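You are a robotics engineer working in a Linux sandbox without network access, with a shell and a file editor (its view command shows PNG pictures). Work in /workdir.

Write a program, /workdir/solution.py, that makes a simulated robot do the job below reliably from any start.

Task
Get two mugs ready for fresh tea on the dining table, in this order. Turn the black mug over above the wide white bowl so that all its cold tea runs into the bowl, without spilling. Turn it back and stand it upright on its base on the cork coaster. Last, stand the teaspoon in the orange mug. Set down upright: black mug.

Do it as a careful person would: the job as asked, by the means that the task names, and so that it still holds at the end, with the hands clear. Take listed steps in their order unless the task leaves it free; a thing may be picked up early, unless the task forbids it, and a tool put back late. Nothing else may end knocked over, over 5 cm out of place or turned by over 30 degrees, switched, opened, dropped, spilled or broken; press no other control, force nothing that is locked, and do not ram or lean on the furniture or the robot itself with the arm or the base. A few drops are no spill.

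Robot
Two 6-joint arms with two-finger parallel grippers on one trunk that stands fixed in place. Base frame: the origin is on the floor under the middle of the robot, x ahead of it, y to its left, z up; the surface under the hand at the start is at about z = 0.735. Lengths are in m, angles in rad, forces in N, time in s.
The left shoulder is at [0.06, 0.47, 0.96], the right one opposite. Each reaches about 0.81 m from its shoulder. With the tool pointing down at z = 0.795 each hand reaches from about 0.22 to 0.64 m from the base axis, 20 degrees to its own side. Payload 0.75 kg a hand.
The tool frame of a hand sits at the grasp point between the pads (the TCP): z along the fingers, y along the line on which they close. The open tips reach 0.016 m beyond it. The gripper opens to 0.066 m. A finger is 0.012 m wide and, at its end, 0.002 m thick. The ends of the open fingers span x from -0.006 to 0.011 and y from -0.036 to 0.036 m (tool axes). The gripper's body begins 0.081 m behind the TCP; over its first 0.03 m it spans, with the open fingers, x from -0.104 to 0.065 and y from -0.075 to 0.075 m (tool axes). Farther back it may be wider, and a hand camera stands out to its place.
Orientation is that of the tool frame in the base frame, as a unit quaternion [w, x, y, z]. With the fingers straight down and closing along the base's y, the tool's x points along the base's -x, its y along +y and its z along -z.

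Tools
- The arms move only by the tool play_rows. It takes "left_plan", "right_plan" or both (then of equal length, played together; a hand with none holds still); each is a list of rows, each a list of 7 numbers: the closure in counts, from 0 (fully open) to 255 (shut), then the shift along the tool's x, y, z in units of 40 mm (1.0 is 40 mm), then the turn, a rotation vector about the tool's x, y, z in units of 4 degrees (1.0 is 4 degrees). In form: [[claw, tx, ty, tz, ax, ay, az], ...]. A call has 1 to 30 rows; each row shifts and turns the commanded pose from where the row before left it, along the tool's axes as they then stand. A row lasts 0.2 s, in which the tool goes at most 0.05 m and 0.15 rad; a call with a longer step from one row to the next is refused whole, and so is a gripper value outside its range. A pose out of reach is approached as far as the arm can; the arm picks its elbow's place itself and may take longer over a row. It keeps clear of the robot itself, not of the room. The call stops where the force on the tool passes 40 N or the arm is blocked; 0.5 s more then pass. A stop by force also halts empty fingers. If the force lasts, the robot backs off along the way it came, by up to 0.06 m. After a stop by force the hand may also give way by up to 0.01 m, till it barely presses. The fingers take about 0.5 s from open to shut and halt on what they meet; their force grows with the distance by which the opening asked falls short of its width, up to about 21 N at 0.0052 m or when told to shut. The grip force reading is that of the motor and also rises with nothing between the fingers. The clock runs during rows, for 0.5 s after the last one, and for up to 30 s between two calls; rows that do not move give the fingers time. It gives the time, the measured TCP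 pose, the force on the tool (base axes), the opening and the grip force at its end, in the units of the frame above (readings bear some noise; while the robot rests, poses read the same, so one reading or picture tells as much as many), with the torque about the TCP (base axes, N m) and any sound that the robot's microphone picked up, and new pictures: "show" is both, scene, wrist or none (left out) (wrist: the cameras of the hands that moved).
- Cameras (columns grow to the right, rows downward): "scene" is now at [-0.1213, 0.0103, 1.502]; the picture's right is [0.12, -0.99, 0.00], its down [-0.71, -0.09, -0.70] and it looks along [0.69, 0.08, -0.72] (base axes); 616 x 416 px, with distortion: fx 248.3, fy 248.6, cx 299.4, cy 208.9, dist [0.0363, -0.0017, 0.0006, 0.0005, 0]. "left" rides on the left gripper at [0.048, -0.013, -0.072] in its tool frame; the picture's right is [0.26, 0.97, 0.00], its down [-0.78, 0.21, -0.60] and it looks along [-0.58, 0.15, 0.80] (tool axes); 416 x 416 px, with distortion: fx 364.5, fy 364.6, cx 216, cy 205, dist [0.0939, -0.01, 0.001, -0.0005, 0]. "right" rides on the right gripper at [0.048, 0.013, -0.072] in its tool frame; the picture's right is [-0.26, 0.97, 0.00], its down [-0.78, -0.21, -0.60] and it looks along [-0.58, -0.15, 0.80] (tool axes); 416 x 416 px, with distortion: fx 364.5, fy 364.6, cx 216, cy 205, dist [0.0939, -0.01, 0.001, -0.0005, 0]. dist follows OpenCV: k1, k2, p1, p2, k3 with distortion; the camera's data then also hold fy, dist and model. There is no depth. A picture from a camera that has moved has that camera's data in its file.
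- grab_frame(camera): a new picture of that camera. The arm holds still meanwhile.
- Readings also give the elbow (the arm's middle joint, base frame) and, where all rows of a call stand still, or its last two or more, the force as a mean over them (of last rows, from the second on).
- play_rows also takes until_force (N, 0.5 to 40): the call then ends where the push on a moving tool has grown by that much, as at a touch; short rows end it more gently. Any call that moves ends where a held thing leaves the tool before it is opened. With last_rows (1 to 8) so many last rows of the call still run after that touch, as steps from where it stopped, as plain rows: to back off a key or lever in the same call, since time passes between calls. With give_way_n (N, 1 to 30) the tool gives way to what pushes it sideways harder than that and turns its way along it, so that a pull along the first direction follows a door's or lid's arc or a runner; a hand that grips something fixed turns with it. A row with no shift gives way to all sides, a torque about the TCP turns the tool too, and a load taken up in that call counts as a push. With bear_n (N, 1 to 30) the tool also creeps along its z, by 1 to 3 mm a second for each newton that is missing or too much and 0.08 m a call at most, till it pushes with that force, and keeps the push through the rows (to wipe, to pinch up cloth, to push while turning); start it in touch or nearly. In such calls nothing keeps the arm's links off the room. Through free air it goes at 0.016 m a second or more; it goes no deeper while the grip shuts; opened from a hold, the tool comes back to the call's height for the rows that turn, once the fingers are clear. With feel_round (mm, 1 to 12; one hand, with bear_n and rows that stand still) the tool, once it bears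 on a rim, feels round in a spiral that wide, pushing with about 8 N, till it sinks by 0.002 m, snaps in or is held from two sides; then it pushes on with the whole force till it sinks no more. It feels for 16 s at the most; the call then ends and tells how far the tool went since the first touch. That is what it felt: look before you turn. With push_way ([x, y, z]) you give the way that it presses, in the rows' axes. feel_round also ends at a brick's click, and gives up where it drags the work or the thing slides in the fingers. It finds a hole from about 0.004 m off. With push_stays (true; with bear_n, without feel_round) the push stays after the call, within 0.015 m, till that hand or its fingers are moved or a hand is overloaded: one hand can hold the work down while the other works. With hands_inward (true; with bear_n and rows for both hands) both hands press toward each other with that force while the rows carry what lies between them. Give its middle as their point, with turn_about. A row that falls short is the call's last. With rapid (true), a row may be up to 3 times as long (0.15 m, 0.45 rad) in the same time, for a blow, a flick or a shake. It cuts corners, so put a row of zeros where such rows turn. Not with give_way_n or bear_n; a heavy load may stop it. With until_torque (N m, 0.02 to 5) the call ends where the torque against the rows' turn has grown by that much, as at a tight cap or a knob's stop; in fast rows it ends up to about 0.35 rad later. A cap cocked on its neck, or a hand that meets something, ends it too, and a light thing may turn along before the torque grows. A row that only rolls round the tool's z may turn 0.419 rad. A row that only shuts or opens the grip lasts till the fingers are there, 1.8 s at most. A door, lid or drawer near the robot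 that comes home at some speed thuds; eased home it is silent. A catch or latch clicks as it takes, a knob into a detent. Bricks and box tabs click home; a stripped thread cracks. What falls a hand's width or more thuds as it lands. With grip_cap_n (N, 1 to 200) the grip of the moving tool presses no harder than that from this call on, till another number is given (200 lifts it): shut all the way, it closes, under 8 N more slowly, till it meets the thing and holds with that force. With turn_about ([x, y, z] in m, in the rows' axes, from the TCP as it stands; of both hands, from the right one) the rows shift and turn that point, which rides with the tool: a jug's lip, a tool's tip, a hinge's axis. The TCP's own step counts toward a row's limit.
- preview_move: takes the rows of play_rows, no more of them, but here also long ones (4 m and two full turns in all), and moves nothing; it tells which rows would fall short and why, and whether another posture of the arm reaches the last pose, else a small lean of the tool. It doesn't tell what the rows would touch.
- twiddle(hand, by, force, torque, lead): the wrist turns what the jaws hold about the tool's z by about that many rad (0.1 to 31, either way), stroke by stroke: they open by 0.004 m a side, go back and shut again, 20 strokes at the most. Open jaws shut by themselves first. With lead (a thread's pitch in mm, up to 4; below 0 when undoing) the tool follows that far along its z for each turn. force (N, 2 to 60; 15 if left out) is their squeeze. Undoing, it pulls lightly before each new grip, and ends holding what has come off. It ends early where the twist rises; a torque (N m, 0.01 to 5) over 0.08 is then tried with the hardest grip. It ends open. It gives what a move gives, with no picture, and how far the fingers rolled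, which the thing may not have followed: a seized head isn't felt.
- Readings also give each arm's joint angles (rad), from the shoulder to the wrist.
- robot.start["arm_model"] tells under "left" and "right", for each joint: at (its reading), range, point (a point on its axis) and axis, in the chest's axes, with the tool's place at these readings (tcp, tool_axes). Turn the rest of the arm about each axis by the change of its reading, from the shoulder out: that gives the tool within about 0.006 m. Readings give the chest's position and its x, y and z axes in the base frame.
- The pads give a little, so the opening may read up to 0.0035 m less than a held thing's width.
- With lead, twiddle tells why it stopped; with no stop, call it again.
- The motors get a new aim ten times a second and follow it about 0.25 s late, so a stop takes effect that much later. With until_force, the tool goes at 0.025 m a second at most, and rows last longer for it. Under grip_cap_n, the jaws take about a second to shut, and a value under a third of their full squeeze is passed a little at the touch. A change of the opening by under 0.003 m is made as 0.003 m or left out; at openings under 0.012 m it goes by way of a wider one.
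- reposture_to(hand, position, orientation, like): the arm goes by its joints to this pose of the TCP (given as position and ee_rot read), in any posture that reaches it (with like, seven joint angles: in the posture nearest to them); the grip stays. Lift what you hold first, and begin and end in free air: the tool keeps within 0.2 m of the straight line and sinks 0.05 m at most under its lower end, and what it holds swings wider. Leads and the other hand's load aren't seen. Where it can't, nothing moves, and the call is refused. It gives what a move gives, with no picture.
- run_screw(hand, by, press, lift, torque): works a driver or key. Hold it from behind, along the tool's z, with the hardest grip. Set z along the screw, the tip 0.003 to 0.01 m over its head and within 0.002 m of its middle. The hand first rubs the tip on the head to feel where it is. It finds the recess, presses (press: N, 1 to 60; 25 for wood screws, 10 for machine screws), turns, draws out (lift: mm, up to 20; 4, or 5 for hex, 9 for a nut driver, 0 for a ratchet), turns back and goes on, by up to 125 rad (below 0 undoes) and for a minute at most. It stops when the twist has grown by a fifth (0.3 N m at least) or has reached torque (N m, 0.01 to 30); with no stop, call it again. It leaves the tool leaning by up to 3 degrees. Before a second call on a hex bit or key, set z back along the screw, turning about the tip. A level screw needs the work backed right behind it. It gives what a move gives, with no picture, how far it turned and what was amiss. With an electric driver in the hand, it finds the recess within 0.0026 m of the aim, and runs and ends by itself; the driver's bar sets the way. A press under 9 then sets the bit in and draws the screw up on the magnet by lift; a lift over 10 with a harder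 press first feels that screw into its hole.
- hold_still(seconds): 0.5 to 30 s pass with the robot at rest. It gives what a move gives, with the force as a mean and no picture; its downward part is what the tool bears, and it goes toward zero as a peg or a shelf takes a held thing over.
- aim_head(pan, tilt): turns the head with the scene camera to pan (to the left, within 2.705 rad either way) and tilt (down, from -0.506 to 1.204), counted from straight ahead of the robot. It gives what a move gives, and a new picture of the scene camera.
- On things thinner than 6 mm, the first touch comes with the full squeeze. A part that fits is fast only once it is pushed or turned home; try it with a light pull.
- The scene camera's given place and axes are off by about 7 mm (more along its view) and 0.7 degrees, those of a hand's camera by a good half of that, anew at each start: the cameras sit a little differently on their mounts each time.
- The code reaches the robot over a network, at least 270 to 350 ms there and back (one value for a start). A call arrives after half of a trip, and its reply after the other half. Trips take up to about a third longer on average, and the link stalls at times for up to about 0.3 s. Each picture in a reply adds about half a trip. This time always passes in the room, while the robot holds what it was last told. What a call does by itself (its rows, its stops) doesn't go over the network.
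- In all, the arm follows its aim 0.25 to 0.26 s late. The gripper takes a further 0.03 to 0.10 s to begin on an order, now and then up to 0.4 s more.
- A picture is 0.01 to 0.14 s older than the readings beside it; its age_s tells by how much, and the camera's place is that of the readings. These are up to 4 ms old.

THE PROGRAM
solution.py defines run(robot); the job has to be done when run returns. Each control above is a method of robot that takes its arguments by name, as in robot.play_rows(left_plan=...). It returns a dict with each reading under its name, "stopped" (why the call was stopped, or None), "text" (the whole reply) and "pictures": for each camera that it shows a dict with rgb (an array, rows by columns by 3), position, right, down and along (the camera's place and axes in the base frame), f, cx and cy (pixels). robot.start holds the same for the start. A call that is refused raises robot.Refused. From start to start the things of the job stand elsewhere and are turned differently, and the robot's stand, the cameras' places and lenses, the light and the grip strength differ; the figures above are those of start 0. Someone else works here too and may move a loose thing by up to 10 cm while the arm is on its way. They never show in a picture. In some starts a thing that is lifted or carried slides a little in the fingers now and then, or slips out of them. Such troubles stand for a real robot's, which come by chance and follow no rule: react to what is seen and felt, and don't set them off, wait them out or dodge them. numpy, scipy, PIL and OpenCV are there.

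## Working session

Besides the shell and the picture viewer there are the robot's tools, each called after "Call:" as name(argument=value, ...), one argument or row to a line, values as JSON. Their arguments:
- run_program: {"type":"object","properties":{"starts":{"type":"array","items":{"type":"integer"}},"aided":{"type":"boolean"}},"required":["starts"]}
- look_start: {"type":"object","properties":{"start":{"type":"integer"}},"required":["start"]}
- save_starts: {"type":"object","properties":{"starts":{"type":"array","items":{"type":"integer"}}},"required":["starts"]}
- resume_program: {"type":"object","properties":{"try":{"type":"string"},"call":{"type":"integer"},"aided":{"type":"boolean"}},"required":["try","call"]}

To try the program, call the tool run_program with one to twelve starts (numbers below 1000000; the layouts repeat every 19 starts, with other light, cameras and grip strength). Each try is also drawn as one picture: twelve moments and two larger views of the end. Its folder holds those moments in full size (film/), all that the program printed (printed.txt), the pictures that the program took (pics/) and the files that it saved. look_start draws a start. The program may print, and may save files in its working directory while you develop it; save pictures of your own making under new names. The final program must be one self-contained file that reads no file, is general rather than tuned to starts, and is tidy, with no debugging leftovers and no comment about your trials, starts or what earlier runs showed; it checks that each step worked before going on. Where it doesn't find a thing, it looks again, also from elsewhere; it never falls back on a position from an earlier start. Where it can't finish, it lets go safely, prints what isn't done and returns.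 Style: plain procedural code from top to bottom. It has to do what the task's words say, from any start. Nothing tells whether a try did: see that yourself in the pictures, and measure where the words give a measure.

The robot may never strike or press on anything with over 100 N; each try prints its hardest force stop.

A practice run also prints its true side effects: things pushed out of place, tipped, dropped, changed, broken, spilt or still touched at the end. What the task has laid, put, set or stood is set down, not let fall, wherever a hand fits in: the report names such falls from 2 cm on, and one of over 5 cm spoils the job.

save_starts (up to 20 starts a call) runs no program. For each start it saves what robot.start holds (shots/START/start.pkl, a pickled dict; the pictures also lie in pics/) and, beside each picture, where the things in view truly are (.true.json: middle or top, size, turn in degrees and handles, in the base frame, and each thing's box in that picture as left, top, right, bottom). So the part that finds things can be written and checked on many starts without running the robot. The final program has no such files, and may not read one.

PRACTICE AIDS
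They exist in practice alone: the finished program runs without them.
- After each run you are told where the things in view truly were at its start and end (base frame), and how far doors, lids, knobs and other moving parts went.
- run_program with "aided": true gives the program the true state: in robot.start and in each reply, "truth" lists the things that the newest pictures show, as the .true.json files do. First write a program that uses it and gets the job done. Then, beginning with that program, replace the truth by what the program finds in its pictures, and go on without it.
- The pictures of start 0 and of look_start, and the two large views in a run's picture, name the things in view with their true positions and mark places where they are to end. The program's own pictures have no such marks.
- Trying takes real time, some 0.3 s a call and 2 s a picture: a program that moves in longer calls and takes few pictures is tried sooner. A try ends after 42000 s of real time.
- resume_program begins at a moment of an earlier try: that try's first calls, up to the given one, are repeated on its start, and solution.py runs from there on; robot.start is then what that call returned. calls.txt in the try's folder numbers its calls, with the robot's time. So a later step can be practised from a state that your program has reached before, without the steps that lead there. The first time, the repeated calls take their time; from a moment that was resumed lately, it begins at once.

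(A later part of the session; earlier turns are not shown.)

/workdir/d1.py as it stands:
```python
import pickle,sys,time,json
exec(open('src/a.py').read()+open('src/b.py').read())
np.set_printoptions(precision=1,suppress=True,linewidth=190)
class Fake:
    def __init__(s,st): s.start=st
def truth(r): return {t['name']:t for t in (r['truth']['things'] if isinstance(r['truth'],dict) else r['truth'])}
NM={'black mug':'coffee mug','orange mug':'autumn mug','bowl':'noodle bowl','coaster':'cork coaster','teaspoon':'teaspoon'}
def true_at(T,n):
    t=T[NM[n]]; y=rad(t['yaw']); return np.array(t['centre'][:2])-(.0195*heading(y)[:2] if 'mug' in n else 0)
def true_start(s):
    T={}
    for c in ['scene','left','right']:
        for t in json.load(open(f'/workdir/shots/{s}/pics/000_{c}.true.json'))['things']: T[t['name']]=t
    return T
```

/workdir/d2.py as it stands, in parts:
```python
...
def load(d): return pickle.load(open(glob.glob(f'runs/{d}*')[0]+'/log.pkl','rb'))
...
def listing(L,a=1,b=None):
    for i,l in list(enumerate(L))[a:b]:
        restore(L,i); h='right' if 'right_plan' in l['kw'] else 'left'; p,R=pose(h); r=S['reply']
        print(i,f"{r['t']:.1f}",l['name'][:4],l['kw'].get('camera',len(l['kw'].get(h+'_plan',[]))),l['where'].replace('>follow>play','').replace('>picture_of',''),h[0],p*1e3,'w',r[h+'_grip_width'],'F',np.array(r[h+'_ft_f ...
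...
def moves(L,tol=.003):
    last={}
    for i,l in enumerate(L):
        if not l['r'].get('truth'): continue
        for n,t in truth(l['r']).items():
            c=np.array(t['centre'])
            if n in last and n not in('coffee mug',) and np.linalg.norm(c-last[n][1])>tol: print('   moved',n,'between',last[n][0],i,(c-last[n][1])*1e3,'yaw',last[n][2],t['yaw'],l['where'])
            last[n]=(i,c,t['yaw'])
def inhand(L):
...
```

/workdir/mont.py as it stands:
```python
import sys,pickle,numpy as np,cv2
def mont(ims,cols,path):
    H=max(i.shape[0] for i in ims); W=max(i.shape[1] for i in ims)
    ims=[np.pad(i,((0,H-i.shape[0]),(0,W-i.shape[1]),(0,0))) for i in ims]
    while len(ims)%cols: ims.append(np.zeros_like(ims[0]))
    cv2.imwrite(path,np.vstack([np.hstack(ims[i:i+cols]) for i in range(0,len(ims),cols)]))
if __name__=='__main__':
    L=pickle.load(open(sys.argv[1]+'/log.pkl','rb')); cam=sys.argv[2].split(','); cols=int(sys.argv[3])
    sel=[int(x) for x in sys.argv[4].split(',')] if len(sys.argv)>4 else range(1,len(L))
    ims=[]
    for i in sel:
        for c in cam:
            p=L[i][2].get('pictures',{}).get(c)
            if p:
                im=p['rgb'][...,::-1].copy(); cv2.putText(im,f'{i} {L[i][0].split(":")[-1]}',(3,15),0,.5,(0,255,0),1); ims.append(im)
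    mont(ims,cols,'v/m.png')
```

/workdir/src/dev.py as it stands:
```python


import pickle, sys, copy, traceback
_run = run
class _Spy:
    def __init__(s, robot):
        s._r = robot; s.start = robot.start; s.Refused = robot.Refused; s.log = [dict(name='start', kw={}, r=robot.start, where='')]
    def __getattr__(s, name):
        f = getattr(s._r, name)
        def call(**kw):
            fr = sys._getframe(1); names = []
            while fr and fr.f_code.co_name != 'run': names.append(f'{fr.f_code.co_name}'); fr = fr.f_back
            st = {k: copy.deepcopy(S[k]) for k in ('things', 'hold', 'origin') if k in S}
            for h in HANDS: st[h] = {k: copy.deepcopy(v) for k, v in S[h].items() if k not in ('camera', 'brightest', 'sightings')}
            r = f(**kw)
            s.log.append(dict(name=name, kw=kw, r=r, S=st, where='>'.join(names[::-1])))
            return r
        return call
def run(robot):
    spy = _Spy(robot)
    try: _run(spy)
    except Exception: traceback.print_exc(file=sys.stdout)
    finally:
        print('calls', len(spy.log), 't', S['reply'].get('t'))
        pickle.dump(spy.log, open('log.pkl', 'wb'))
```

Call:
run_program(
  starts=[0,1,2,3],
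  aided=true,
)

```text
start 0: the program ran to its end; ended at 153 s after 84 calls; force stops 0; side effects: teaspoon is still touched; picture: runs/009_start0/film.png
truly, at the start (base frame, m): coffee mug middle [0.44, 0.146, 0.781], turned -170.0 degrees; noodle bowl middle [0.419, -0.019, 0.773], turned -172.0 degrees; cork coaster middle [0.504, 0.291, 0.738], turned -117.0 degrees; teaspoon middle [0.355, -0.296, 0.74], turned -7.0 degrees; autumn mug middle [0.508, -0.197, 0.788], turned 16.0 degrees; plastic box lid middle [0.575, -0.425, 0.988], turned 130.0 degrees
truly, at the end (base frame, m): coffee mug middle [0.515, 0.265, 0.787], turned -75.0 degrees; noodle bowl middle [0.419, -0.019, 0.773], turned -171.0 degrees; cork coaster middle [0.504, 0.29, 0.738], turned -117.0 degrees; teaspoon middle [0.444, -0.185, 0.941], turned 67.0 degrees; autumn mug middle [0.508, -0.197, 0.788], turned 16.0 degrees; plastic box lid middle [0.575, -0.425, 0.988], turned 130.0 degrees; plastic tub middle [0.395, -0.51, 0.805], turned 90.0 degrees; steel roasting pan middle [0.66, -0.525, 0.937], turned 130.0 degrees; paper towel stand middle [0.798, -0.215, 0.887], turned 130.0 degrees; copper roasting pan middle [0.66, -0.525, 0.859], turned 130.0 degrees
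Not done: the orange mug does not stay in one place
calls 85 t 152.0

start 1: the program ran to its end; ended at 178 s after 87 calls; force stops 0; side effects: none; picture: runs/009_start1/film.png
truly, at the start (base frame, m): coffee mug middle [0.477, 0.201, 0.781], turned -50.0 degrees; noodle bowl middle [0.435, -0.007, 0.773], turned 1.0 degrees; cork coaster middle [0.621, 0.27, 0.738], turned 110.0 degrees; teaspoon middle [0.371, -0.232, 0.74], turned -29.0 degrees; autumn mug middle [0.527, -0.172, 0.788], turned 16.0 degrees; oilcloth clip middle [0.232, -0.38, 0.723], turned 90.0 degrees; plastic box lid middle [0.625, -0.425, 0.988], turned 130.0 degrees
truly, at the end (base frame, m): coffee mug middle [0.634, 0.249, 0.787], turned -62.0 degrees; noodle bowl middle [0.435, -0.007, 0.773], turned 1.0 degrees; cork coaster middle [0.621, 0.27, 0.738], turned 110.0 degrees; teaspoon middle [0.516, -0.178, 0.798], turned 67.0 degrees; autumn mug middle [0.527, -0.172, 0.788], turned 16.0 degrees; plastic box lid middle [0.625, -0.425, 0.988], turned 130.0 degrees; plastic tub middle [0.445, -0.51, 0.805], turned 90.0 degrees; oilcloth clip middle [0.232, -0.38, 0.723], turned 90.0 degrees
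calls 88 t 177.6

start 2: the program ran to its end; ended at 71 s after 34 calls; force stops 1, the hardest at 40 N; side effects: mug tipped; mug is still touched; picture: runs/009_start2/film.png
truly, at the start (base frame, m): coffee mug middle [0.324, -0.025, 0.781], turned 151.0 degrees; noodle bowl middle [0.543, -0.065, 0.773], turned -109.0 degrees; cork coaster middle [0.537, 0.224, 0.738], turned 15.0 degrees; teaspoon middle [0.332, -0.351, 0.74], turned 61.0 degrees; autumn mug middle [0.578, -0.272, 0.788], turned 116.0 degrees
truly, at the end (base frame, m): coffee mug middle [0.542, -0.075, 0.876], turned 106.0 degrees; noodle bowl middle [0.543, -0.065, 0.773], turned -109.0 degrees; cork coaster middle [0.537, 0.224, 0.738], turned 15.0 degrees; teaspoon middle [0.332, -0.351, 0.74], turned 61.0 degrees; autumn mug middle [0.578, -0.272, 0.788], turned 116.0 degrees; round trivet middle [0.772, 0.011, 0.739], turned 90.0 degrees; plastic box lid middle [0.625, -0.475, 0.988], turned 130.0 degrees; paper towel stand middle [0.848, -0.265, 0.887], turned 130.0 degrees; plastic tub middle [0.445, -0.56, 0.805], turned 90.0 degrees; oilcloth clip middle [0.232, -0.43, 0.723], turned 90.0 degrees
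Not done: the left arm was stopped: stopped in row 2 (left hand): the force on the tool passed its limit at 40 N (the readings are from after the stop); the commanded pose is now the measured one
calls 35 t 70.7

start 3: the program ran to its end; ended at 122 s after 65 calls; force stops 0; side effects: none; picture: runs/009_start3/film.png
truly, at the start (base frame, m): coffee mug middle [0.298, 0.166, 0.781], turned -134.0 degrees; noodle bowl middle [0.479, -0.022, 0.773], turned -172.0 degrees; cork coaster middle [0.536, 0.163, 0.738], turned -156.0 degrees; teaspoon middle [0.359, -0.289, 0.74], turned -51.0 degrees; autumn mug middle [0.525, -0.226, 0.788], turned -102.0 degrees; plastic box lid middle [0.625, -0.425, 0.988], turned 130.0 degrees; oilcloth clip middle [0.232, -0.38, 0.723], turned 90.0 degrees
truly, at the end (base frame, m): coffee mug middle [0.567, 0.135, 0.787], turned -52.0 degrees; noodle bowl middle [0.479, -0.022, 0.773], turned -172.0 degrees; cork coaster middle [0.537, 0.163, 0.738], turned -156.0 degrees; teaspoon middle [0.366, -0.381, 0.738], turned -127.0 degrees; autumn mug middle [0.525, -0.226, 0.788], turned -102.0 degrees; oilcloth clip middle [0.232, -0.38, 0.723], turned 90.0 degrees; plastic tub middle [0.445, -0.51, 0.805], turned 90.0 degrees; plastic box lid middle [0.625, -0.425, 0.988], turned 130.0 degrees; oilcloth clip middle [0.283, -0.693, 0.723], turned 90.0 degrees; steel roasting pan middle [0.71, -0.525, 0.937], turned 130.0 degrees
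Not done: the right arm was stopped: stopped in row 8 (right hand): the held thing left the tool; the commanded pose is now the measured one
calls 66 t 121.7
```

```bash
cd /workdir && cat > t18.py <<'E'
exec(open('d2.py').read())
for s,a in ((2,12),(3,50)):
    L=load(f'009_start{s}'); print('==',s); moves(L); listing(L,a)
    if s==2: inhand(L)
E
python t18.py | cut -c1-210
```

```text
== 2
12 24.4 play 1 pick_up_mug>go_straight l [372.2 -22.1 861.9] w 0.066 F [ 3.2 -4.4  5.1] sag [-0.1 -0.1 -0.5 -0.5  0.5  0.5] 
13 24.4 grab left pick_up_mug>wrist_view l [372.2 -22.4 861.9] w 0.066 F [ 3.2 -4.4  5.1] sag [-0.1 -0.1 -0.5 -0.5  0.5  0.5] 
14 24.4 grab scene pick_up_mug>scene_view l [372.2 -22.4 861.9] w 0.066 F [ 3.2 -4.4  5.1] sag [-0.1 -0.1 -0.5 -0.5  0.5  0.5] 
15 27.0 play 1 pick_up_mug>go_straight l [372.5 -22.5 851.5] w 0.032 F [-1.9  2.2  4.6] sag [-0.1 -0.4 -0.4 -0.8  0.2  0.9] 
16 28.8 play 5 pick_up_mug>go_straight l [374.8 -23.3 815.6] w 0.032 F [ 2.7 -4.6  5.7] sag [-0.1 -0.4 -0.  -0.5  0.   0.5] 
17 30.4 play 3 pick_up_mug>set_claw>play l [375.2 -23.4 815.1] w 0.0068 F [ 3.9 -4.2  9.5] sag [-0.1 -0.4 -0.  -0.5  0.   0.5] 
18 32.2 play 5 pick_up_mug>go_straight l [374.2 -19.4 842.1] w 0.006 F [ -0.7   1.4 -12.7] sag [-0.1 -1.6  0.1  0.3 -0.5 -0. ] 
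19 33.2 play 1 pick_up_mug>go_straight l [376.6 -26.  857.2] w 0.006 F [  7.1 -11.8  -9.4] sag [-0.  -1.6  0.3 -0.5  0.   0.9] 
20 33.2 grab scene pour>search>scene_view l [376.6 -26.  857.2] w 0.006 F [  7.1 -11.8  -9.4] sag [-0.  -1.6  0.3 -0.5  0.   0.9] 
21 35.9 play 4 pour>carry>rise>go_straight l [377.4 -22.4 931.6] w 0.006 F [ -1.    0.3 -12.6] sag [ 0.  -1.6 -0.2  0.3 -0.1  0.4] 
22 37.9 play 6 pour>carry l [499.9  21.3 946.1] w 0.006 F [-22.5  20.7  -8.6] sag [ 0.3 -0.9  0.1 -0.5 -0.9  0.8] 
23 38.9 play 1 pour>carry>go_straight l [505.8  18.1 936.3] w 0.006 F [-23.5  21.6  -8.3] sag [ 0.3 -1.1  0.3 -0.1 -0.8  0.2] 
24 38.9 grab scene pour>scene_view l [505.8  18.1 936.3] w 0.006 F [-23.5  21.6  -8.3] sag [ 0.3 -1.1  0.3 -0.1 -0.8  0.2] 
25 42.0 play 8 pour l [542.8 -37.6 945.3] w 0.006 F [ 2.6 -3.1  2.8] sag [-0.  -1.2  0.4 -0.2 -0.3  0.3] 
26 46.0 play 16 pour l [565.4 -66.7 946.5] w 0.0059 F [-0.3 -0.1  2.5] sag [ 0.  -1.2  0.1  0.4 -0.2 -0.5] 
27 49.6 play 14 pour l [558.9 -87.8 935.6] w 0.0059 F [ 16.7 -16.4 -11.1] sag [-0.1 -1.7  0.2  0.7 -0.2 -1.3] 
28 54.6 play 21 pour l [524.  -69.5 920.4] w 0.0059 F [ 3.4 -2.   2.7] sag [-0.1 -1.1 -0.4 -0.5 -0.  -0.2] 
29 57.0 play 8 pour l [498.1 -58.  950.1] w 0.0059 F [-14.2  16.4   7.3] sag [-0.1 -1.  -0.1 -0.3  0.3 -0.4] 
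30 59.0 play 6 pour l [486.9 -48.8 962.9] w 0.0059 F [ 5.6 -4.8  0.7] sag [ 0.1 -0.1 -1.1  0.1  1.8 -2.1] 
31 61.3 hold 0 pour l [486.6 -48.6 962.8] w 0.0059 F [ 3.5 -3.   1.5] sag [ 0.1 -0.1 -1.1  0.1  1.8 -2.1] 
32 64.9 play 14 pour l [521.1 -77.3 922.3] w 0.0059 F [ -3.9   2.7 -11.6] sag [ 0.2 -1.8  0.6  1.8  2.4 -3.8] 
33 69.5 play 19 pour l [555.8 -75.  950.9] w 0.0056 F [  6.   -6.2 -13.3] sag [ 0.4 -3.5  2.3  3.6  0.7 -5.2] 
34 70.7 play 15 pour l [555.2 -71.4 936.6] w 0.0056 F [-15.4  12.7  -1.9] sag [ 0.4 -3.5  2.3  3.6  0.7 -5.2] stopped in row 2 (left hand): the force on the tool passed its limit at 40 N (the readings are from 
    18 pick_up_mug centre [-25.5  49.8  28.3] handle [-54.4  88.7  10.2] tilt 2 model 2.0 low 0.758
    19 pick_up_mug centre [-25.4  50.7  27.6] handle [-53.6  89.7   9.1] tilt 4 model 1.0 low 0.77
    20 pour centre [-23.   50.2  27.7] handle [-51.7  89.2  10.1] tilt 5 model 1.0 low 0.771
    21 pour centre [-24.1  49.8  27.5] handle [-51.8  88.8   9.5] tilt 4 model 0.0 low 0.846
    22 pour centre [-23.5  49.9  28.2] handle [-52.6  89.1  10.1] tilt 4 model 1.0 low 0.861
    23 pour centre [-24.9  49.6  28.2] handle [-53.6  88.7  10.3] tilt 3 model 0.0 low 0.85
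    24 pour centre [-24.8  51.8  28.3] handle [-53.5  90.9  10.4] tilt 3 model 0.0 low 0.85
    25 pour centre [-22.8  51.7  27.5] handle [-51.9  90.8  10. ] tilt 30 model 28.0 low 0.823
    26 pour centre [-22.3  52.9  27.1] handle [-50.1  91.7   8.6] tilt 54 model 52.0 low 0.802
    27 pour centre [-19.7  51.9  26.1] handle [-48.3  91.5   7. ] tilt 81 model 82.0 low 0.806
    28 pour centre [-17.6  49.5  25.3] handle [-45.1  89.1   6.7] tilt 109 model 113.0 low 0.829
    29 pour centre [-18.9  48.9  25.2] handle [-46.5  88.    5.7] tilt 139 model 143.0 low 0.898
    30 pour centre [-20.3  47.6  25.1] handle [-47.4  87.9   6.1] tilt 157 model 162.0 low 0.927
    31 pour centre [-19.5  47.8  24.7] handle [-46.8  87.1   5.4] tilt 157 model 162.0 low 0.925
    32 pour centre [-17.9  50.4  25.6] handle [-45.5  89.9   6.5] tilt 107 model 111.0 low 0.83
    33 pour centre [-20.8  53.6  29. ] handle [-49.8  93.1  11.8] tilt 52 model 49.0 low 0.807
    34 pour centre [-19.7  52.3  28.5] handle [-48.9  91.6  11.9] tilt 50 model 47.0 low 0.796
== 3
   moved oilcloth clip between 50 51 [  51. -313.    0.] yaw 90.0 90.0 pick_up_spoon>go_straight>follow>play
   moved teaspoon between 63 64 [ 1. -2. 51.] yaw -51.0 -52.0 pick_up_spoon>go_straight>follow>play
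   moved teaspoon between 64 65 [  6. -90. -54.] yaw -52.0 -127.0 stand_spoon_in_mug>rise>go_straight>follow>play
50 100.0 grab right pick_up_spoon>wrist_view l [ 263.1  475.9 1154. ] w 0.066 F [ 8.4 -1.   7.2] sag [ 2.1  0.4 -0.4 -0.9 -0.1  1.9] 
51 102.7 play 6 pick_up_spoon>go_straight r [ 330.6 -315.1  894.2] w 0.066 F [1.4 3.2 7.9] sag [ 0.3 -0.1  0.1 -1.1 -0.2  1.3] 
52 102.7 grab right pick_up_spoon>wrist_view l [ 263.   475.9 1153.7] w 0.066 F [ 7. -2.  5.] sag [ 2.1  0.4 -0.4 -0.9 -0.1  1.9] 
53 102.7 grab scene pick_up_spoon>scene_view l [ 263.   475.9 1153.7] w 0.066 F [ 7. -2.  5.] sag [ 2.1  0.4 -0.4 -0.9 -0.1  1.9] 
54 106.3 play 5 pick_up_spoon>go_straight r [ 331.9 -319.1  791.9] w 0.066 F [3.6 1.  6.3] sag [ 0.1  0.1 -0.1 -0.5  0.2  0.7] 
55 106.3 grab right pick_up_spoon>wrist_view l [ 262.4  476.1 1153.5] w 0.066 F [ 6.3 -1.4  4.9] sag [ 2.1  0.4 -0.4 -0.9 -0.1  1.9] 
56 106.3 grab scene pick_up_spoon>scene_view l [ 262.4  476.1 1153.5] w 0.066 F [ 6.3 -1.4  4.9] sag [ 2.1  0.4 -0.4 -0.9 -0.1  1.9] 
57 109.7 play 4 pick_up_spoon>go_straight r [ 328.8 -319.1  758.2] w 0.0381 F [-5.5 -1.5  7.2] sag [-0.3 -0.1 -0.3 -1.1 -0.1  0.6] 
58 110.7 play 1 pick_up_spoon>go_straight r [ 334.2 -319.9  759.3] w 0.0381 F [-7.1 -2.9 -0.7] sag [-0.2 -0.3 -0.1 -1.1 -0.1  1.6] 
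59 111.8 play 1 pick_up_spoon>lower_to_touch r [ 335.7 -319.4  757.7] w 0.0381 F [1.2 0.9 8. ] sag [-0.2 -0.3 -0.1 -1.1 -0.1  1.6] 
60 112.8 play 1 pick_up_spoon>lower_to_touch r [ 335.1 -319.8  754.8] w 0.0381 F [1.9 1.  7.4] sag [-0.2 -0.3 -0.1 -1.1 -0.1  1.6] 
61 113.8 play 1 pick_up_spoon>lower_to_touch r [ 335.1 -318.4  752.9] w 0.0381 F [3.9 1.4 7.4] sag [-0.2 -0.3 -0.1 -1.1 -0.1  1.6] 
62 114.8 play 1 pick_up_spoon>lower_to_touch r [ 334.4 -319.3  751.4] w 0.0381 F [ 0.9  0.3 19.1] sag [-0.2 -0.3 -0.1 -1.1 -0.1  1.6] 
63 116.5 play 3 pick_up_spoon>set_claw>play r [ 334.  -319.   751.3] w 0.0134 F [-3.  -0.8 16.1] sag [-0.2 -0.3 -0.1 -1.1 -0.1  1.6] 
64 118.6 play 6 pick_up_spoon>go_straight r [ 334.7 -320.   802.4] w 0.0134 F [ -2.4  -0.8 -12.3] sag [-0.2 -0.3  0.2 -0.8 -0.3  0.6] 
65 121.7 play 12 stand_spoon_in_mug>rise>go_straight r [ 334.4 -322.3  951.9] w 0.0 F [-3.3 -1.2 -1.8] sag [-0.2 -0.3  0.2 -0.8 -0.3  0.6] stopped in row 8 (right hand): the held thing left the tool; the comman
```

View /workdir/runs/009_start1/film.png

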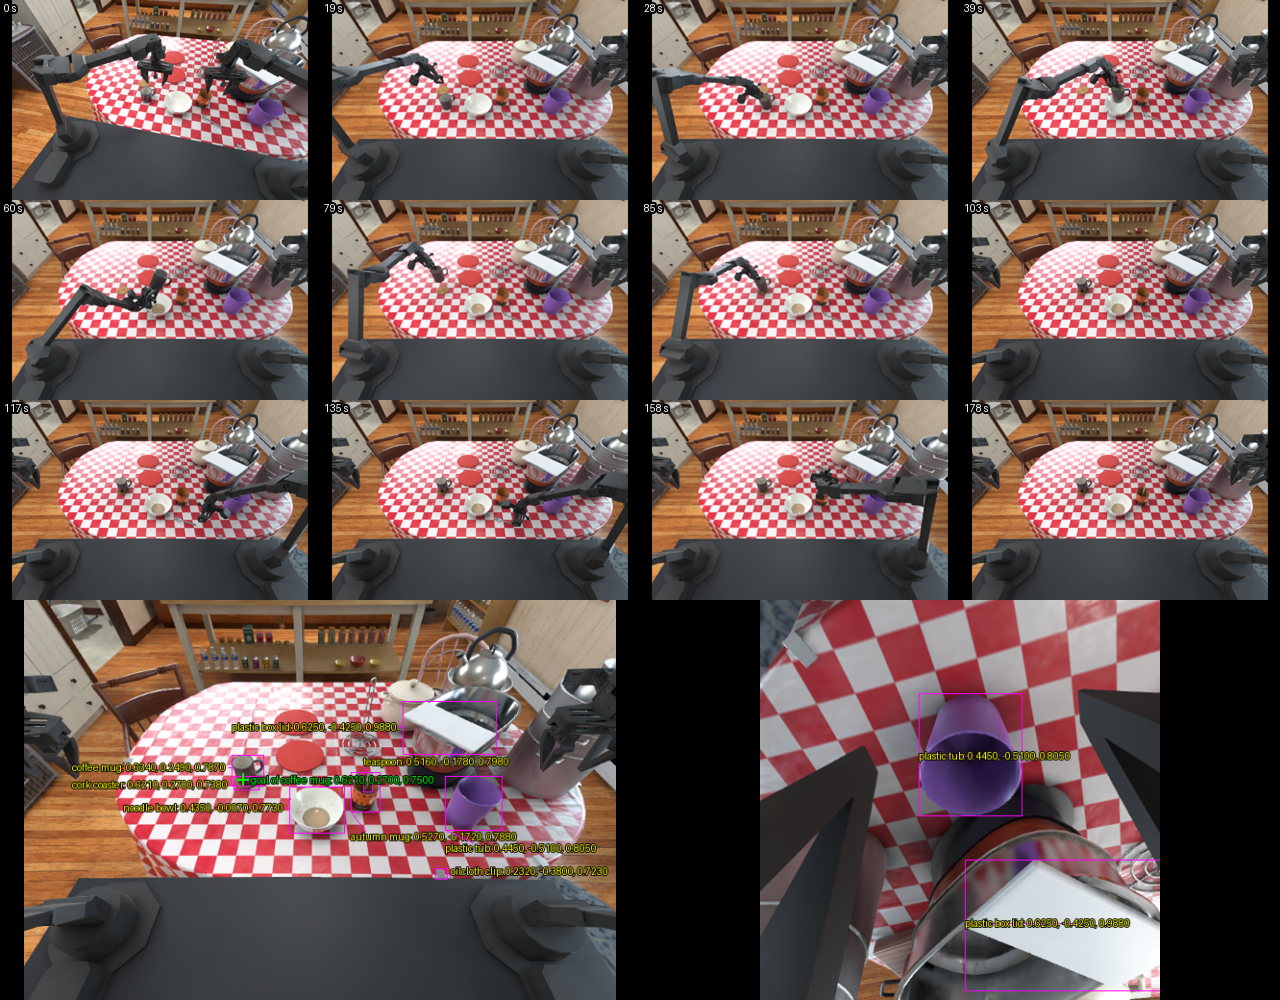

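```bash
cd /workdir; cat mk.sh; wc -l src/*.py; cat src/a.py
```

```text
mkdev() { cat src/{a,b,c,d,e}.py src/dev.py > solution.py; }
mkfinal() { cat src/{a,b,c,d,e}.py > solution.py; }
  336 src/a.py
  151 src/b.py
  148 src/c.py
  223 src/d.py
   25 src/dev.py
  100 src/e.py
  983 total
"""Empty the black mug into the bowl, stand it on the coaster, stand the teaspoon in the orange mug.

The squares of the tablecloth serve as a calibration target: every picture is aligned to them, and
the hand cameras' true places give the offsets of the arms' joint readings. The left hand pinches
the black mug by its rim; the right hand takes the teaspoon by the end of its handle.
"""
import cv2
import numpy as np
from scipy import ndimage
from scipy.optimize import least_squares
from scipy.spatial.transform import Rotation

rad = np.radians

# The things of the job (m): radius and height of the round ones, and the outline of the teaspoon.
TABLE = 0.735
SQUARE = 0.06
SIZE = {"black mug": (0.039, 0.092), "orange mug": (0.043, 0.105), "bowl": (0.088, 0.076), "coaster": (0.047, 0.006)}
SPOON_HALF = 0.069
WORK_AREA = (0.22, 0.78, -0.54, 0.54)

# The arms: shoulder, sense of the rolling joints, links, joint ranges and the play that friction leaves.
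HANDS = ("left", "right")
SHOULDER = {"left": np.array([0.06, 0.47, 0.96]), "right": np.array([0.06, -0.47, 0.96])}
SENSE = {"left": -1, "right": 1}
UPPER_ARM, FOREARM, HAND, CRANK = 0.3059, 0.3, 0.1997, 0.1974
LOWEST = np.array([-3.054, -1.815, 0.035, -3.054, -1.8326, -3.054])
HIGHEST = np.array([3.054, 1.2217, 3.1067, 3.054, 2.199, 3.054])
PLAY = rad([0.15, 1.0, 0.5, 0.45, 0.45, 0.45])
FINGERTIP = np.array([0.0025, 0.0, 0.016])
UP = np.array([0.0, 0.0, 1.0])

# What the program knows so far; run() fills it.
S = {}


# ---------------------------------------------------------------- geometry of the arms

def rot_y(angle):
    c, s = np.cos(angle), np.sin(angle)
    return np.array([[c, 0, s], [0, 1, 0], [-s, 0, c]])


def rot_z(angle):
    c, s = np.cos(angle), np.sin(angle)
    return np.array([[c, -s, 0], [s, c, 0], [0, 0, 1]])


def to_vector(R):
    return Rotation.from_matrix(R).as_rotvec()


def to_matrix(vector):
    return Rotation.from_rotvec(vector).as_matrix()


def wrap(angle):
    return (angle + np.pi) % (2 * np.pi) - np.pi


def heading(angle):
    return np.array([np.cos(angle), np.sin(angle), 0.0])


def tool_axes(azimuth, pitch, roll=0.0):
    """The tool points along azimuth and pitch below level; with a roll of pi its camera is on top."""
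    return rot_z(azimuth) @ rot_y(np.pi / 2 + pitch) @ rot_z(roll)


def arm_points(hand, q):
    """Elbow, wrist and tool axes at the joint angles q."""
    s = SENSE[hand]
    turn = rot_z(s * q[0])
    elbow = SHOULDER[hand] + turn @ rot_y(q[1] + CRANK)[:, 2] * UPPER_ARM
    fore = turn @ rot_y(q[1] + q[2])
    return elbow, elbow + fore[:, 2] * FOREARM, fore @ rot_z(s * q[3]) @ rot_y(q[4]) @ rot_z(s * q[5])


def forward(hand, q):
    _, wrist, R = arm_points(hand, q)
    return wrist + R[:, 2] * HAND, R


def inverse(hand, p, R):
    """Joint angles for a pose, with the wrist bent forward. Beyond reach, the arm is stretched toward it."""
    s = SENSE[hand]
    w = p - R[:, 2] * HAND - SHOULDER[hand]
    azimuth, slope = np.arctan2(w[1], w[0]), np.arctan2(np.hypot(w[0], w[1]), w[2])
    d = np.clip(np.linalg.norm(w), 0.05, UPPER_ARM + FOREARM - 0.004)
    upper = slope - np.arccos((UPPER_ARM ** 2 + d * d - FOREARM ** 2) / (2 * UPPER_ARM * d))
    fore = slope + np.arccos((FOREARM ** 2 + d * d - UPPER_ARM ** 2) / (2 * FOREARM * d))
    M = (rot_z(azimuth) @ rot_y(fore)).T @ R
    return np.array([s * azimuth, upper - CRANK, fore - upper + CRANK, s * np.arctan2(M[1, 2], M[0, 2]),
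                     np.arccos(np.clip(M[2, 2], -1, 1)), s * np.arctan2(M[2, 1], -M[2, 0])])


def hand_balls(opening):
    """Spheres (x, y, z, radius in the tool frame) that cover the fingers (the first eight) and the gripper."""
    fingers = [[0.0025, s * (opening / 2 + y), z, r] for y, z, r in
               ((0.001, 0.011, 0.007), (0.006, -0.004, 0.011), (0.013, -0.026, 0.017), (0.02, -0.055, 0.023)) for s in (-1, 1)]
    rail = [[0, y, -0.098, 0.026] for y in (-0.05, -0.017, 0.017, 0.05)]
    cameras = [[0.045, 0, -0.088, 0.028], [-0.055, 0, -0.105, 0.022], [-0.088, 0, -0.105, 0.028]]
    return np.array(fingers + rail + cameras + [[0, 0, z, 0.04] for z in (-0.135, -0.17, -0.2)])


def placed(balls, p, R):
    return np.c_[p + balls[:, :3] @ R.T, balls[:, 3]]


def joints(hand):
    """The joint angles as they truly are: the readings with their offsets."""
    return np.delete(np.array(S["reply"][hand + "_joint angles"]), 2) + S[hand]["offset"]


def pose(hand):
    p, R = forward(hand, joints(hand))
    return p + S[hand]["shift"], R


def joints_for(hand, p, R):
    return inverse(hand, p - S[hand]["shift"], R)


def read_pose(hand):
    w, x, y, z = S["reply"][hand + "_ee_rot"]
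    return np.array(S["reply"][hand + "_position"]), Rotation.from_quat([x, y, z, w]).as_matrix()


def opening(hand):
    return S["reply"][hand + "_grip_width"]


# ---------------------------------------------------------------- cameras and their calibration

def camera_of(picture):
    return dict(picture, position=np.array(picture["position"]),
                axes=np.stack([picture["right"], picture["down"], picture["along"]], 1))


def project(cam, points):
    """Pixel (column, row) of points in space."""
    c = (points - cam["position"]) @ cam["axes"]
    depth = np.maximum(c[..., 2], 1e-3)
    x, y = c[..., 0] / depth, c[..., 1] / depth
    k1, k2, p1, p2, _ = cam["dist"]
    r2 = np.minimum(x * x + y * y, 4)
    gain = 1 + k1 * r2 + k2 * r2 * r2
    return np.stack([cam["cx"] - 0.5 + cam["f"] * (x * gain + 2 * p1 * x * y + p2 * (r2 + 2 * x * x)),
                     cam["cy"] - 0.5 + cam["fy"] * (y * gain + p1 * (r2 + 2 * y * y) + 2 * p2 * x * y)], -1)


def sample(cam, image, points):
    """The values of an image at a 2-D array of points in space; zero outside the picture."""
    uv = np.clip(project(cam, points), -9, 2000).astype(np.float32)
    return cv2.remap(image, uv[..., 0], uv[..., 1], cv2.INTER_LINEAR)


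def plane(area, z, step):
    x, y = np.meshgrid(np.arange(area[0], area[1], step), np.arange(area[2], area[3], step), indexing="ij")
    return np.stack([x, y, np.full_like(x, z)], -1)


def cloth_corners(cam):
    """Rays to the corners of the cloth's squares, and which of the two diagonals is white at each."""
    step, area = 0.002, (0.05, 1.05, -0.7, 0.7)
    points = plane(area, TABLE, step)
    rgb = sample(cam, cam["rgb"].astype(np.float32), points)
    rays = points - cam["position"]
    usable = (rgb[..., 0] > 45) & (-rays[..., 2] > 0.33 * np.linalg.norm(rays, axis=-1))
    pale = cv2.blur((rgb[..., 1] + rgb[..., 2] + 10) / (2 * rgb[..., 0] + 10), (5, 5))
    a, b, c, d = [np.roll(pale, shift, (0, 1)) for shift in ((4, 4), (-4, -4), (4, -4), (-4, 4))]
    first, second = np.minimum(a, b) - np.maximum(c, d), np.minimum(c, d) - np.maximum(a, b)
    score = np.maximum(first, second) - 0.5 * np.maximum(abs(a - b), abs(c - d))
    score = cv2.GaussianBlur(score * cv2.erode(usable.astype(np.uint8), np.ones((13, 13))), (0, 0), 1)
    i, j = np.nonzero((score > 0.1) & (score == cv2.dilate(score, np.ones((15, 15)))))
    if len(i) == 0:
        return np.zeros((0, 3)), np.zeros(0)
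    rough = np.stack([j, i], 1).astype(np.float32)
    fine = cv2.cornerSubPix(cv2.GaussianBlur(rgb[..., 1], (0, 0), 0.8), rough[:, None].copy(), (5, 5), (-1, -1), (3, 30, 0.01))[:, 0]
    keep = np.linalg.norm(fine - rough, axis=1) < 2.5
    rays = np.c_[area[0] + fine[:, 1] * step, area[2] + fine[:, 0] * step, np.full(len(i), TABLE)] - cam["position"]
    return (rays / np.linalg.norm(rays, axis=1, keepdims=True))[keep], np.where(first[i, j] > second[i, j], 1, -1)[keep]


def align_to_cloth(cam, span):
    """The camera, turned (by up to span degrees) and shifted so that it sees the squares where they are, or None."""
    rays, signs = cloth_corners(cam)
    if len(rays) < 6:
        return None
    steps = rad(np.arange(-span, span + 0.1))
    turns = np.stack(np.meshgrid(steps, steps, steps), -1).reshape(-1, 3)
    turned = np.einsum("nij,kj->nki", to_matrix(turns), rays)
    slopes = turned[..., :2] / -turned[..., 2:]
    diagonals = np.stack([slopes[..., 0] + slopes[..., 1], slopes[..., 0] - slopes[..., 1]])
    lifts = np.linspace(-0.016, 0.016, 5)
    waves = np.array([(signs * np.exp(1j * np.pi * diagonals * (cam["position"][2] + lift - TABLE) / SQUARE)).sum(-1) for lift in lifts])
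    i, k = np.unravel_index(abs(waves).sum(1).argmax(), (len(lifts), len(turns)))
    u, v = np.angle(waves[i, :, k]) * SQUARE / np.pi
    corner = cam["position"][:2] + np.array([u + v, u - v]) / 2
    origin = S.setdefault("origin", corner)
    e = origin - corner
    u, v = wrap(np.array([e[0] + e[1], e[0] - e[1]]) * np.pi / SQUARE) * SQUARE / np.pi
    x = np.r_[turns[k], (u + v) / 2, (u - v) / 2, lifts[i]]
    for tolerance in (0.012, 0.006, 0.004):
        d, c = rays @ to_matrix(x[:3]).T, cam["position"] + x[3:]
        hits = c[:2] + d[:, :2] * (TABLE - c[2]) / d[:, 2:] - origin
        cells = np.round(hits / SQUARE)
        good = (np.linalg.norm(hits - cells * SQUARE, axis=1) < tolerance) & ((cells.sum(1) % 2 == 0) == (signs > 0))
        if good.sum() < max(6, 0.6 * len(rays)):
            return None
        corners = np.c_[origin + cells[good] * SQUARE, np.full(good.sum(), TABLE)]

        def misfit(x):
            d = corners - cam["position"] - x[3:]
            d /= np.linalg.norm(d, axis=1, keepdims=True)
            return np.r_[(d - rays[good] @ to_matrix(x[:3]).T).ravel() * cam["f"], x[3:] / 0.05]

        x = least_squares(misfit, x, loss="soft_l1", f_scale=0.3).x
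    return dict(cam, position=cam["position"] + x[3:], axes=to_matrix(x[:3]) @ cam["axes"], corners=good.sum())


def fit_mount(hand):
    """Find where the hand's camera sits, from the outline of the open fingers in its pictures."""
    arm = S[hand]
    points, normals = [], []
    for s in (-1, 1):
        for back in np.linspace(0.003, 0.03, 8):
            points += [[-0.0031 - 0.182 * back, s * 0.0336, 0.016 - back],
                       [0.0084 + 0.145 * back, s * (0.032 + 0.667 * back), 0.016 - back]]
            normals += [[-1, 0, 0.182], [0, s, 0.667]]
        points += [[x, s * 0.0328, 0.016] for x in np.linspace(-0.001, 0.0064, 4)]
        normals += [[0, 0, 1]] * 4
    points, normals = np.array(points), np.array(normals)
    image = cv2.GaussianBlur(np.log(arm["brightest"] + 25), (0, 0), 1)
    best = np.zeros(3)
    for step, count, gap in ((0.002, 9, 0.002), (0.0007, 3, 0.0008), (0.0002, 4, 0.0005)):
        steps = np.arange(-count, count + 1) * step
        shifts = best + np.stack(np.meshgrid(steps, steps, steps), -1).reshape(-1, 3)
        outside, inside = [sample(arm["camera"], image, points + s * gap * normals - shifts[:, None]) for s in (1, -1)]
        best = shifts[np.clip((outside - inside) * (inside > 3), -0.3, 0.8).mean(1).argmax()]
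    arm["mount"] = arm["camera"]["position"] + best


def fit_arm(hand):
    """Find the joints' offsets and the shift of the base that explain where the hand's camera was seen to be."""
    arm = S[hand]
    spread = np.r_[rad([1, 0.4, 0.4, 4, 3, 4]), 0.012, 0.012, 0.003, rad([0.4, 0.4, 0.4])]

    def misfit(x):
        errors = [x / spread]
        for q, cam in arm["sightings"]:
            p, R = forward(hand, q + x[:6])
            seen = cam["axes"] @ arm["camera"]["axes"].T
            weight = min(1, np.sqrt(cam["corners"] / 20))
            errors.append(weight * (p + x[6:9] + seen @ arm["mount"] - cam["position"]) / 0.001)
            errors.append(weight * (to_vector(R.T @ seen) - x[9:]) / rad(0.25))
        return np.concatenate(errors)

    x = least_squares(misfit, np.r_[arm["offset"], arm["shift"], 0, 0, 0], x_scale=spread, loss="soft_l1", f_scale=2).x
    arm["offset"], arm["shift"] = x[:6], x[6:9]


def make_view(cam, balls):
    """A picture's colours in terms that hold in any light, with the parts that the robot hides left out."""
    hidden = np.zeros(cam["rgb"].shape[:2], np.uint8)
    for ball in balls:
        depth = (ball[:3] - cam["position"]) @ cam["axes"][:, 2]
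        column, row = project(cam, ball[:3])
        if depth > 0.02 and max(abs(column), abs(row)) < 2000:
            cv2.circle(hidden, (round(column), round(row)), round(cam["f"] * ball[3] / depth), 1, -1)
    rgb = cam["rgb"].astype(np.float32)
    points = plane(WORK_AREA, TABLE, 0.01)
    colours = sample(cam, rgb * (1 - hidden[..., None]), points)[whiteness(points) > 0.99]
    colours = colours[colours[:, 1] > 0.5 * np.percentile(colours[:, 1], 99.5)]
    rgb = rgb / (np.median(colours, 0) if len(colours) > 10 else np.percentile(rgb, 85, (0, 1)) + 1)
    r, g, b = rgb.transpose(2, 0, 1)
    features = np.dstack([np.log(np.clip(r, 0.2, 1.5)), (r - g) / (r + 0.1), (g - b) / (r + 0.1), np.ones_like(r)])
    return dict(cam, features=(features * (1 - hidden[..., None])).astype(np.float32))


def whiteness(points):
    """How white the bare cloth is at points of the table: 1 on a white square, 0 on a red one."""
    wave = np.clip(np.sin(np.pi * (points[..., :2] - S["origin"]) / SQUARE) * SQUARE / np.pi / 0.003, -1, 1)
    return 0.5 + 0.5 * wave[..., 0] * wave[..., 1]


def picture_of(name):
    """The newest picture of a camera: the one in the last reply, or else a new one."""
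    if name not in S["reply"].get("pictures", {}):
        S["reply"] = {**S["reply"], **S["robot"].grab_frame(camera=name)}
    return camera_of(S["reply"]["pictures"][name])


def scene_view():
    cam = picture_of("scene")
    cam = align_to_cloth(cam, 3) or cam
    balls = []
    for hand in HANDS:
        elbow, wrist, _ = arm_points(hand, joints(hand))
        balls += list(placed(np.r_[hand_balls(opening(hand)), S[hand]["load"]], *pose(hand)))
        balls += [np.r_[a + t * (elbow - a), 0.04] for a in (SHOULDER[hand], wrist) for t in np.linspace(0, 1, 8)]
    return make_view(cam, balls)


def wrist_view(hand):
    """The hand camera's view. With open fingers, it also improves the calibration of that arm."""
    arm = S[hand]
    cam = picture_of(hand)
    is_open = opening(hand) > 0.0645
    if is_open:
        arm["brightest"] = np.maximum(arm["brightest"], cam["rgb"][..., 0].astype(np.float32))
        fit_mount(hand)
    p, R = pose(hand)
    cam = dict(cam, position=p + R @ arm["mount"], axes=R @ arm["camera"]["axes"])
    aligned = align_to_cloth(cam, 3 if len(arm["sightings"]) > 1 else 8) if is_open else None
    if aligned:
        arm["sightings"].append((joints(hand) - arm["offset"], aligned))
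        fit_arm(hand)
        cam = aligned
        R = cam["axes"] @ arm["camera"]["axes"].T
        p = cam["position"] - R @ arm["mount"]
    return make_view(cam, placed(hand_balls(opening(hand))[:8], p, R))


def begin(robot):
    S.clear()
    S.update(robot=robot, reply=robot.start, things={})
    align_to_cloth(camera_of(robot.start["pictures"]["scene"]), 3)
    for hand in HANDS:
        p, R = read_pose(hand)
        cam = camera_of(robot.start["pictures"][hand])
        cam.update(position=R.T @ (cam["position"] - p), axes=R.T @ cam["axes"])
        S[hand] = dict(camera=cam, mount=cam["position"], brightest=np.float32(0), sightings=[], offset=np.zeros(6),
                       shift=np.zeros(3), aim=(p, R), claw=0, sag=np.zeros(6), lean=np.zeros(6), load=np.zeros((0, 4)))
```

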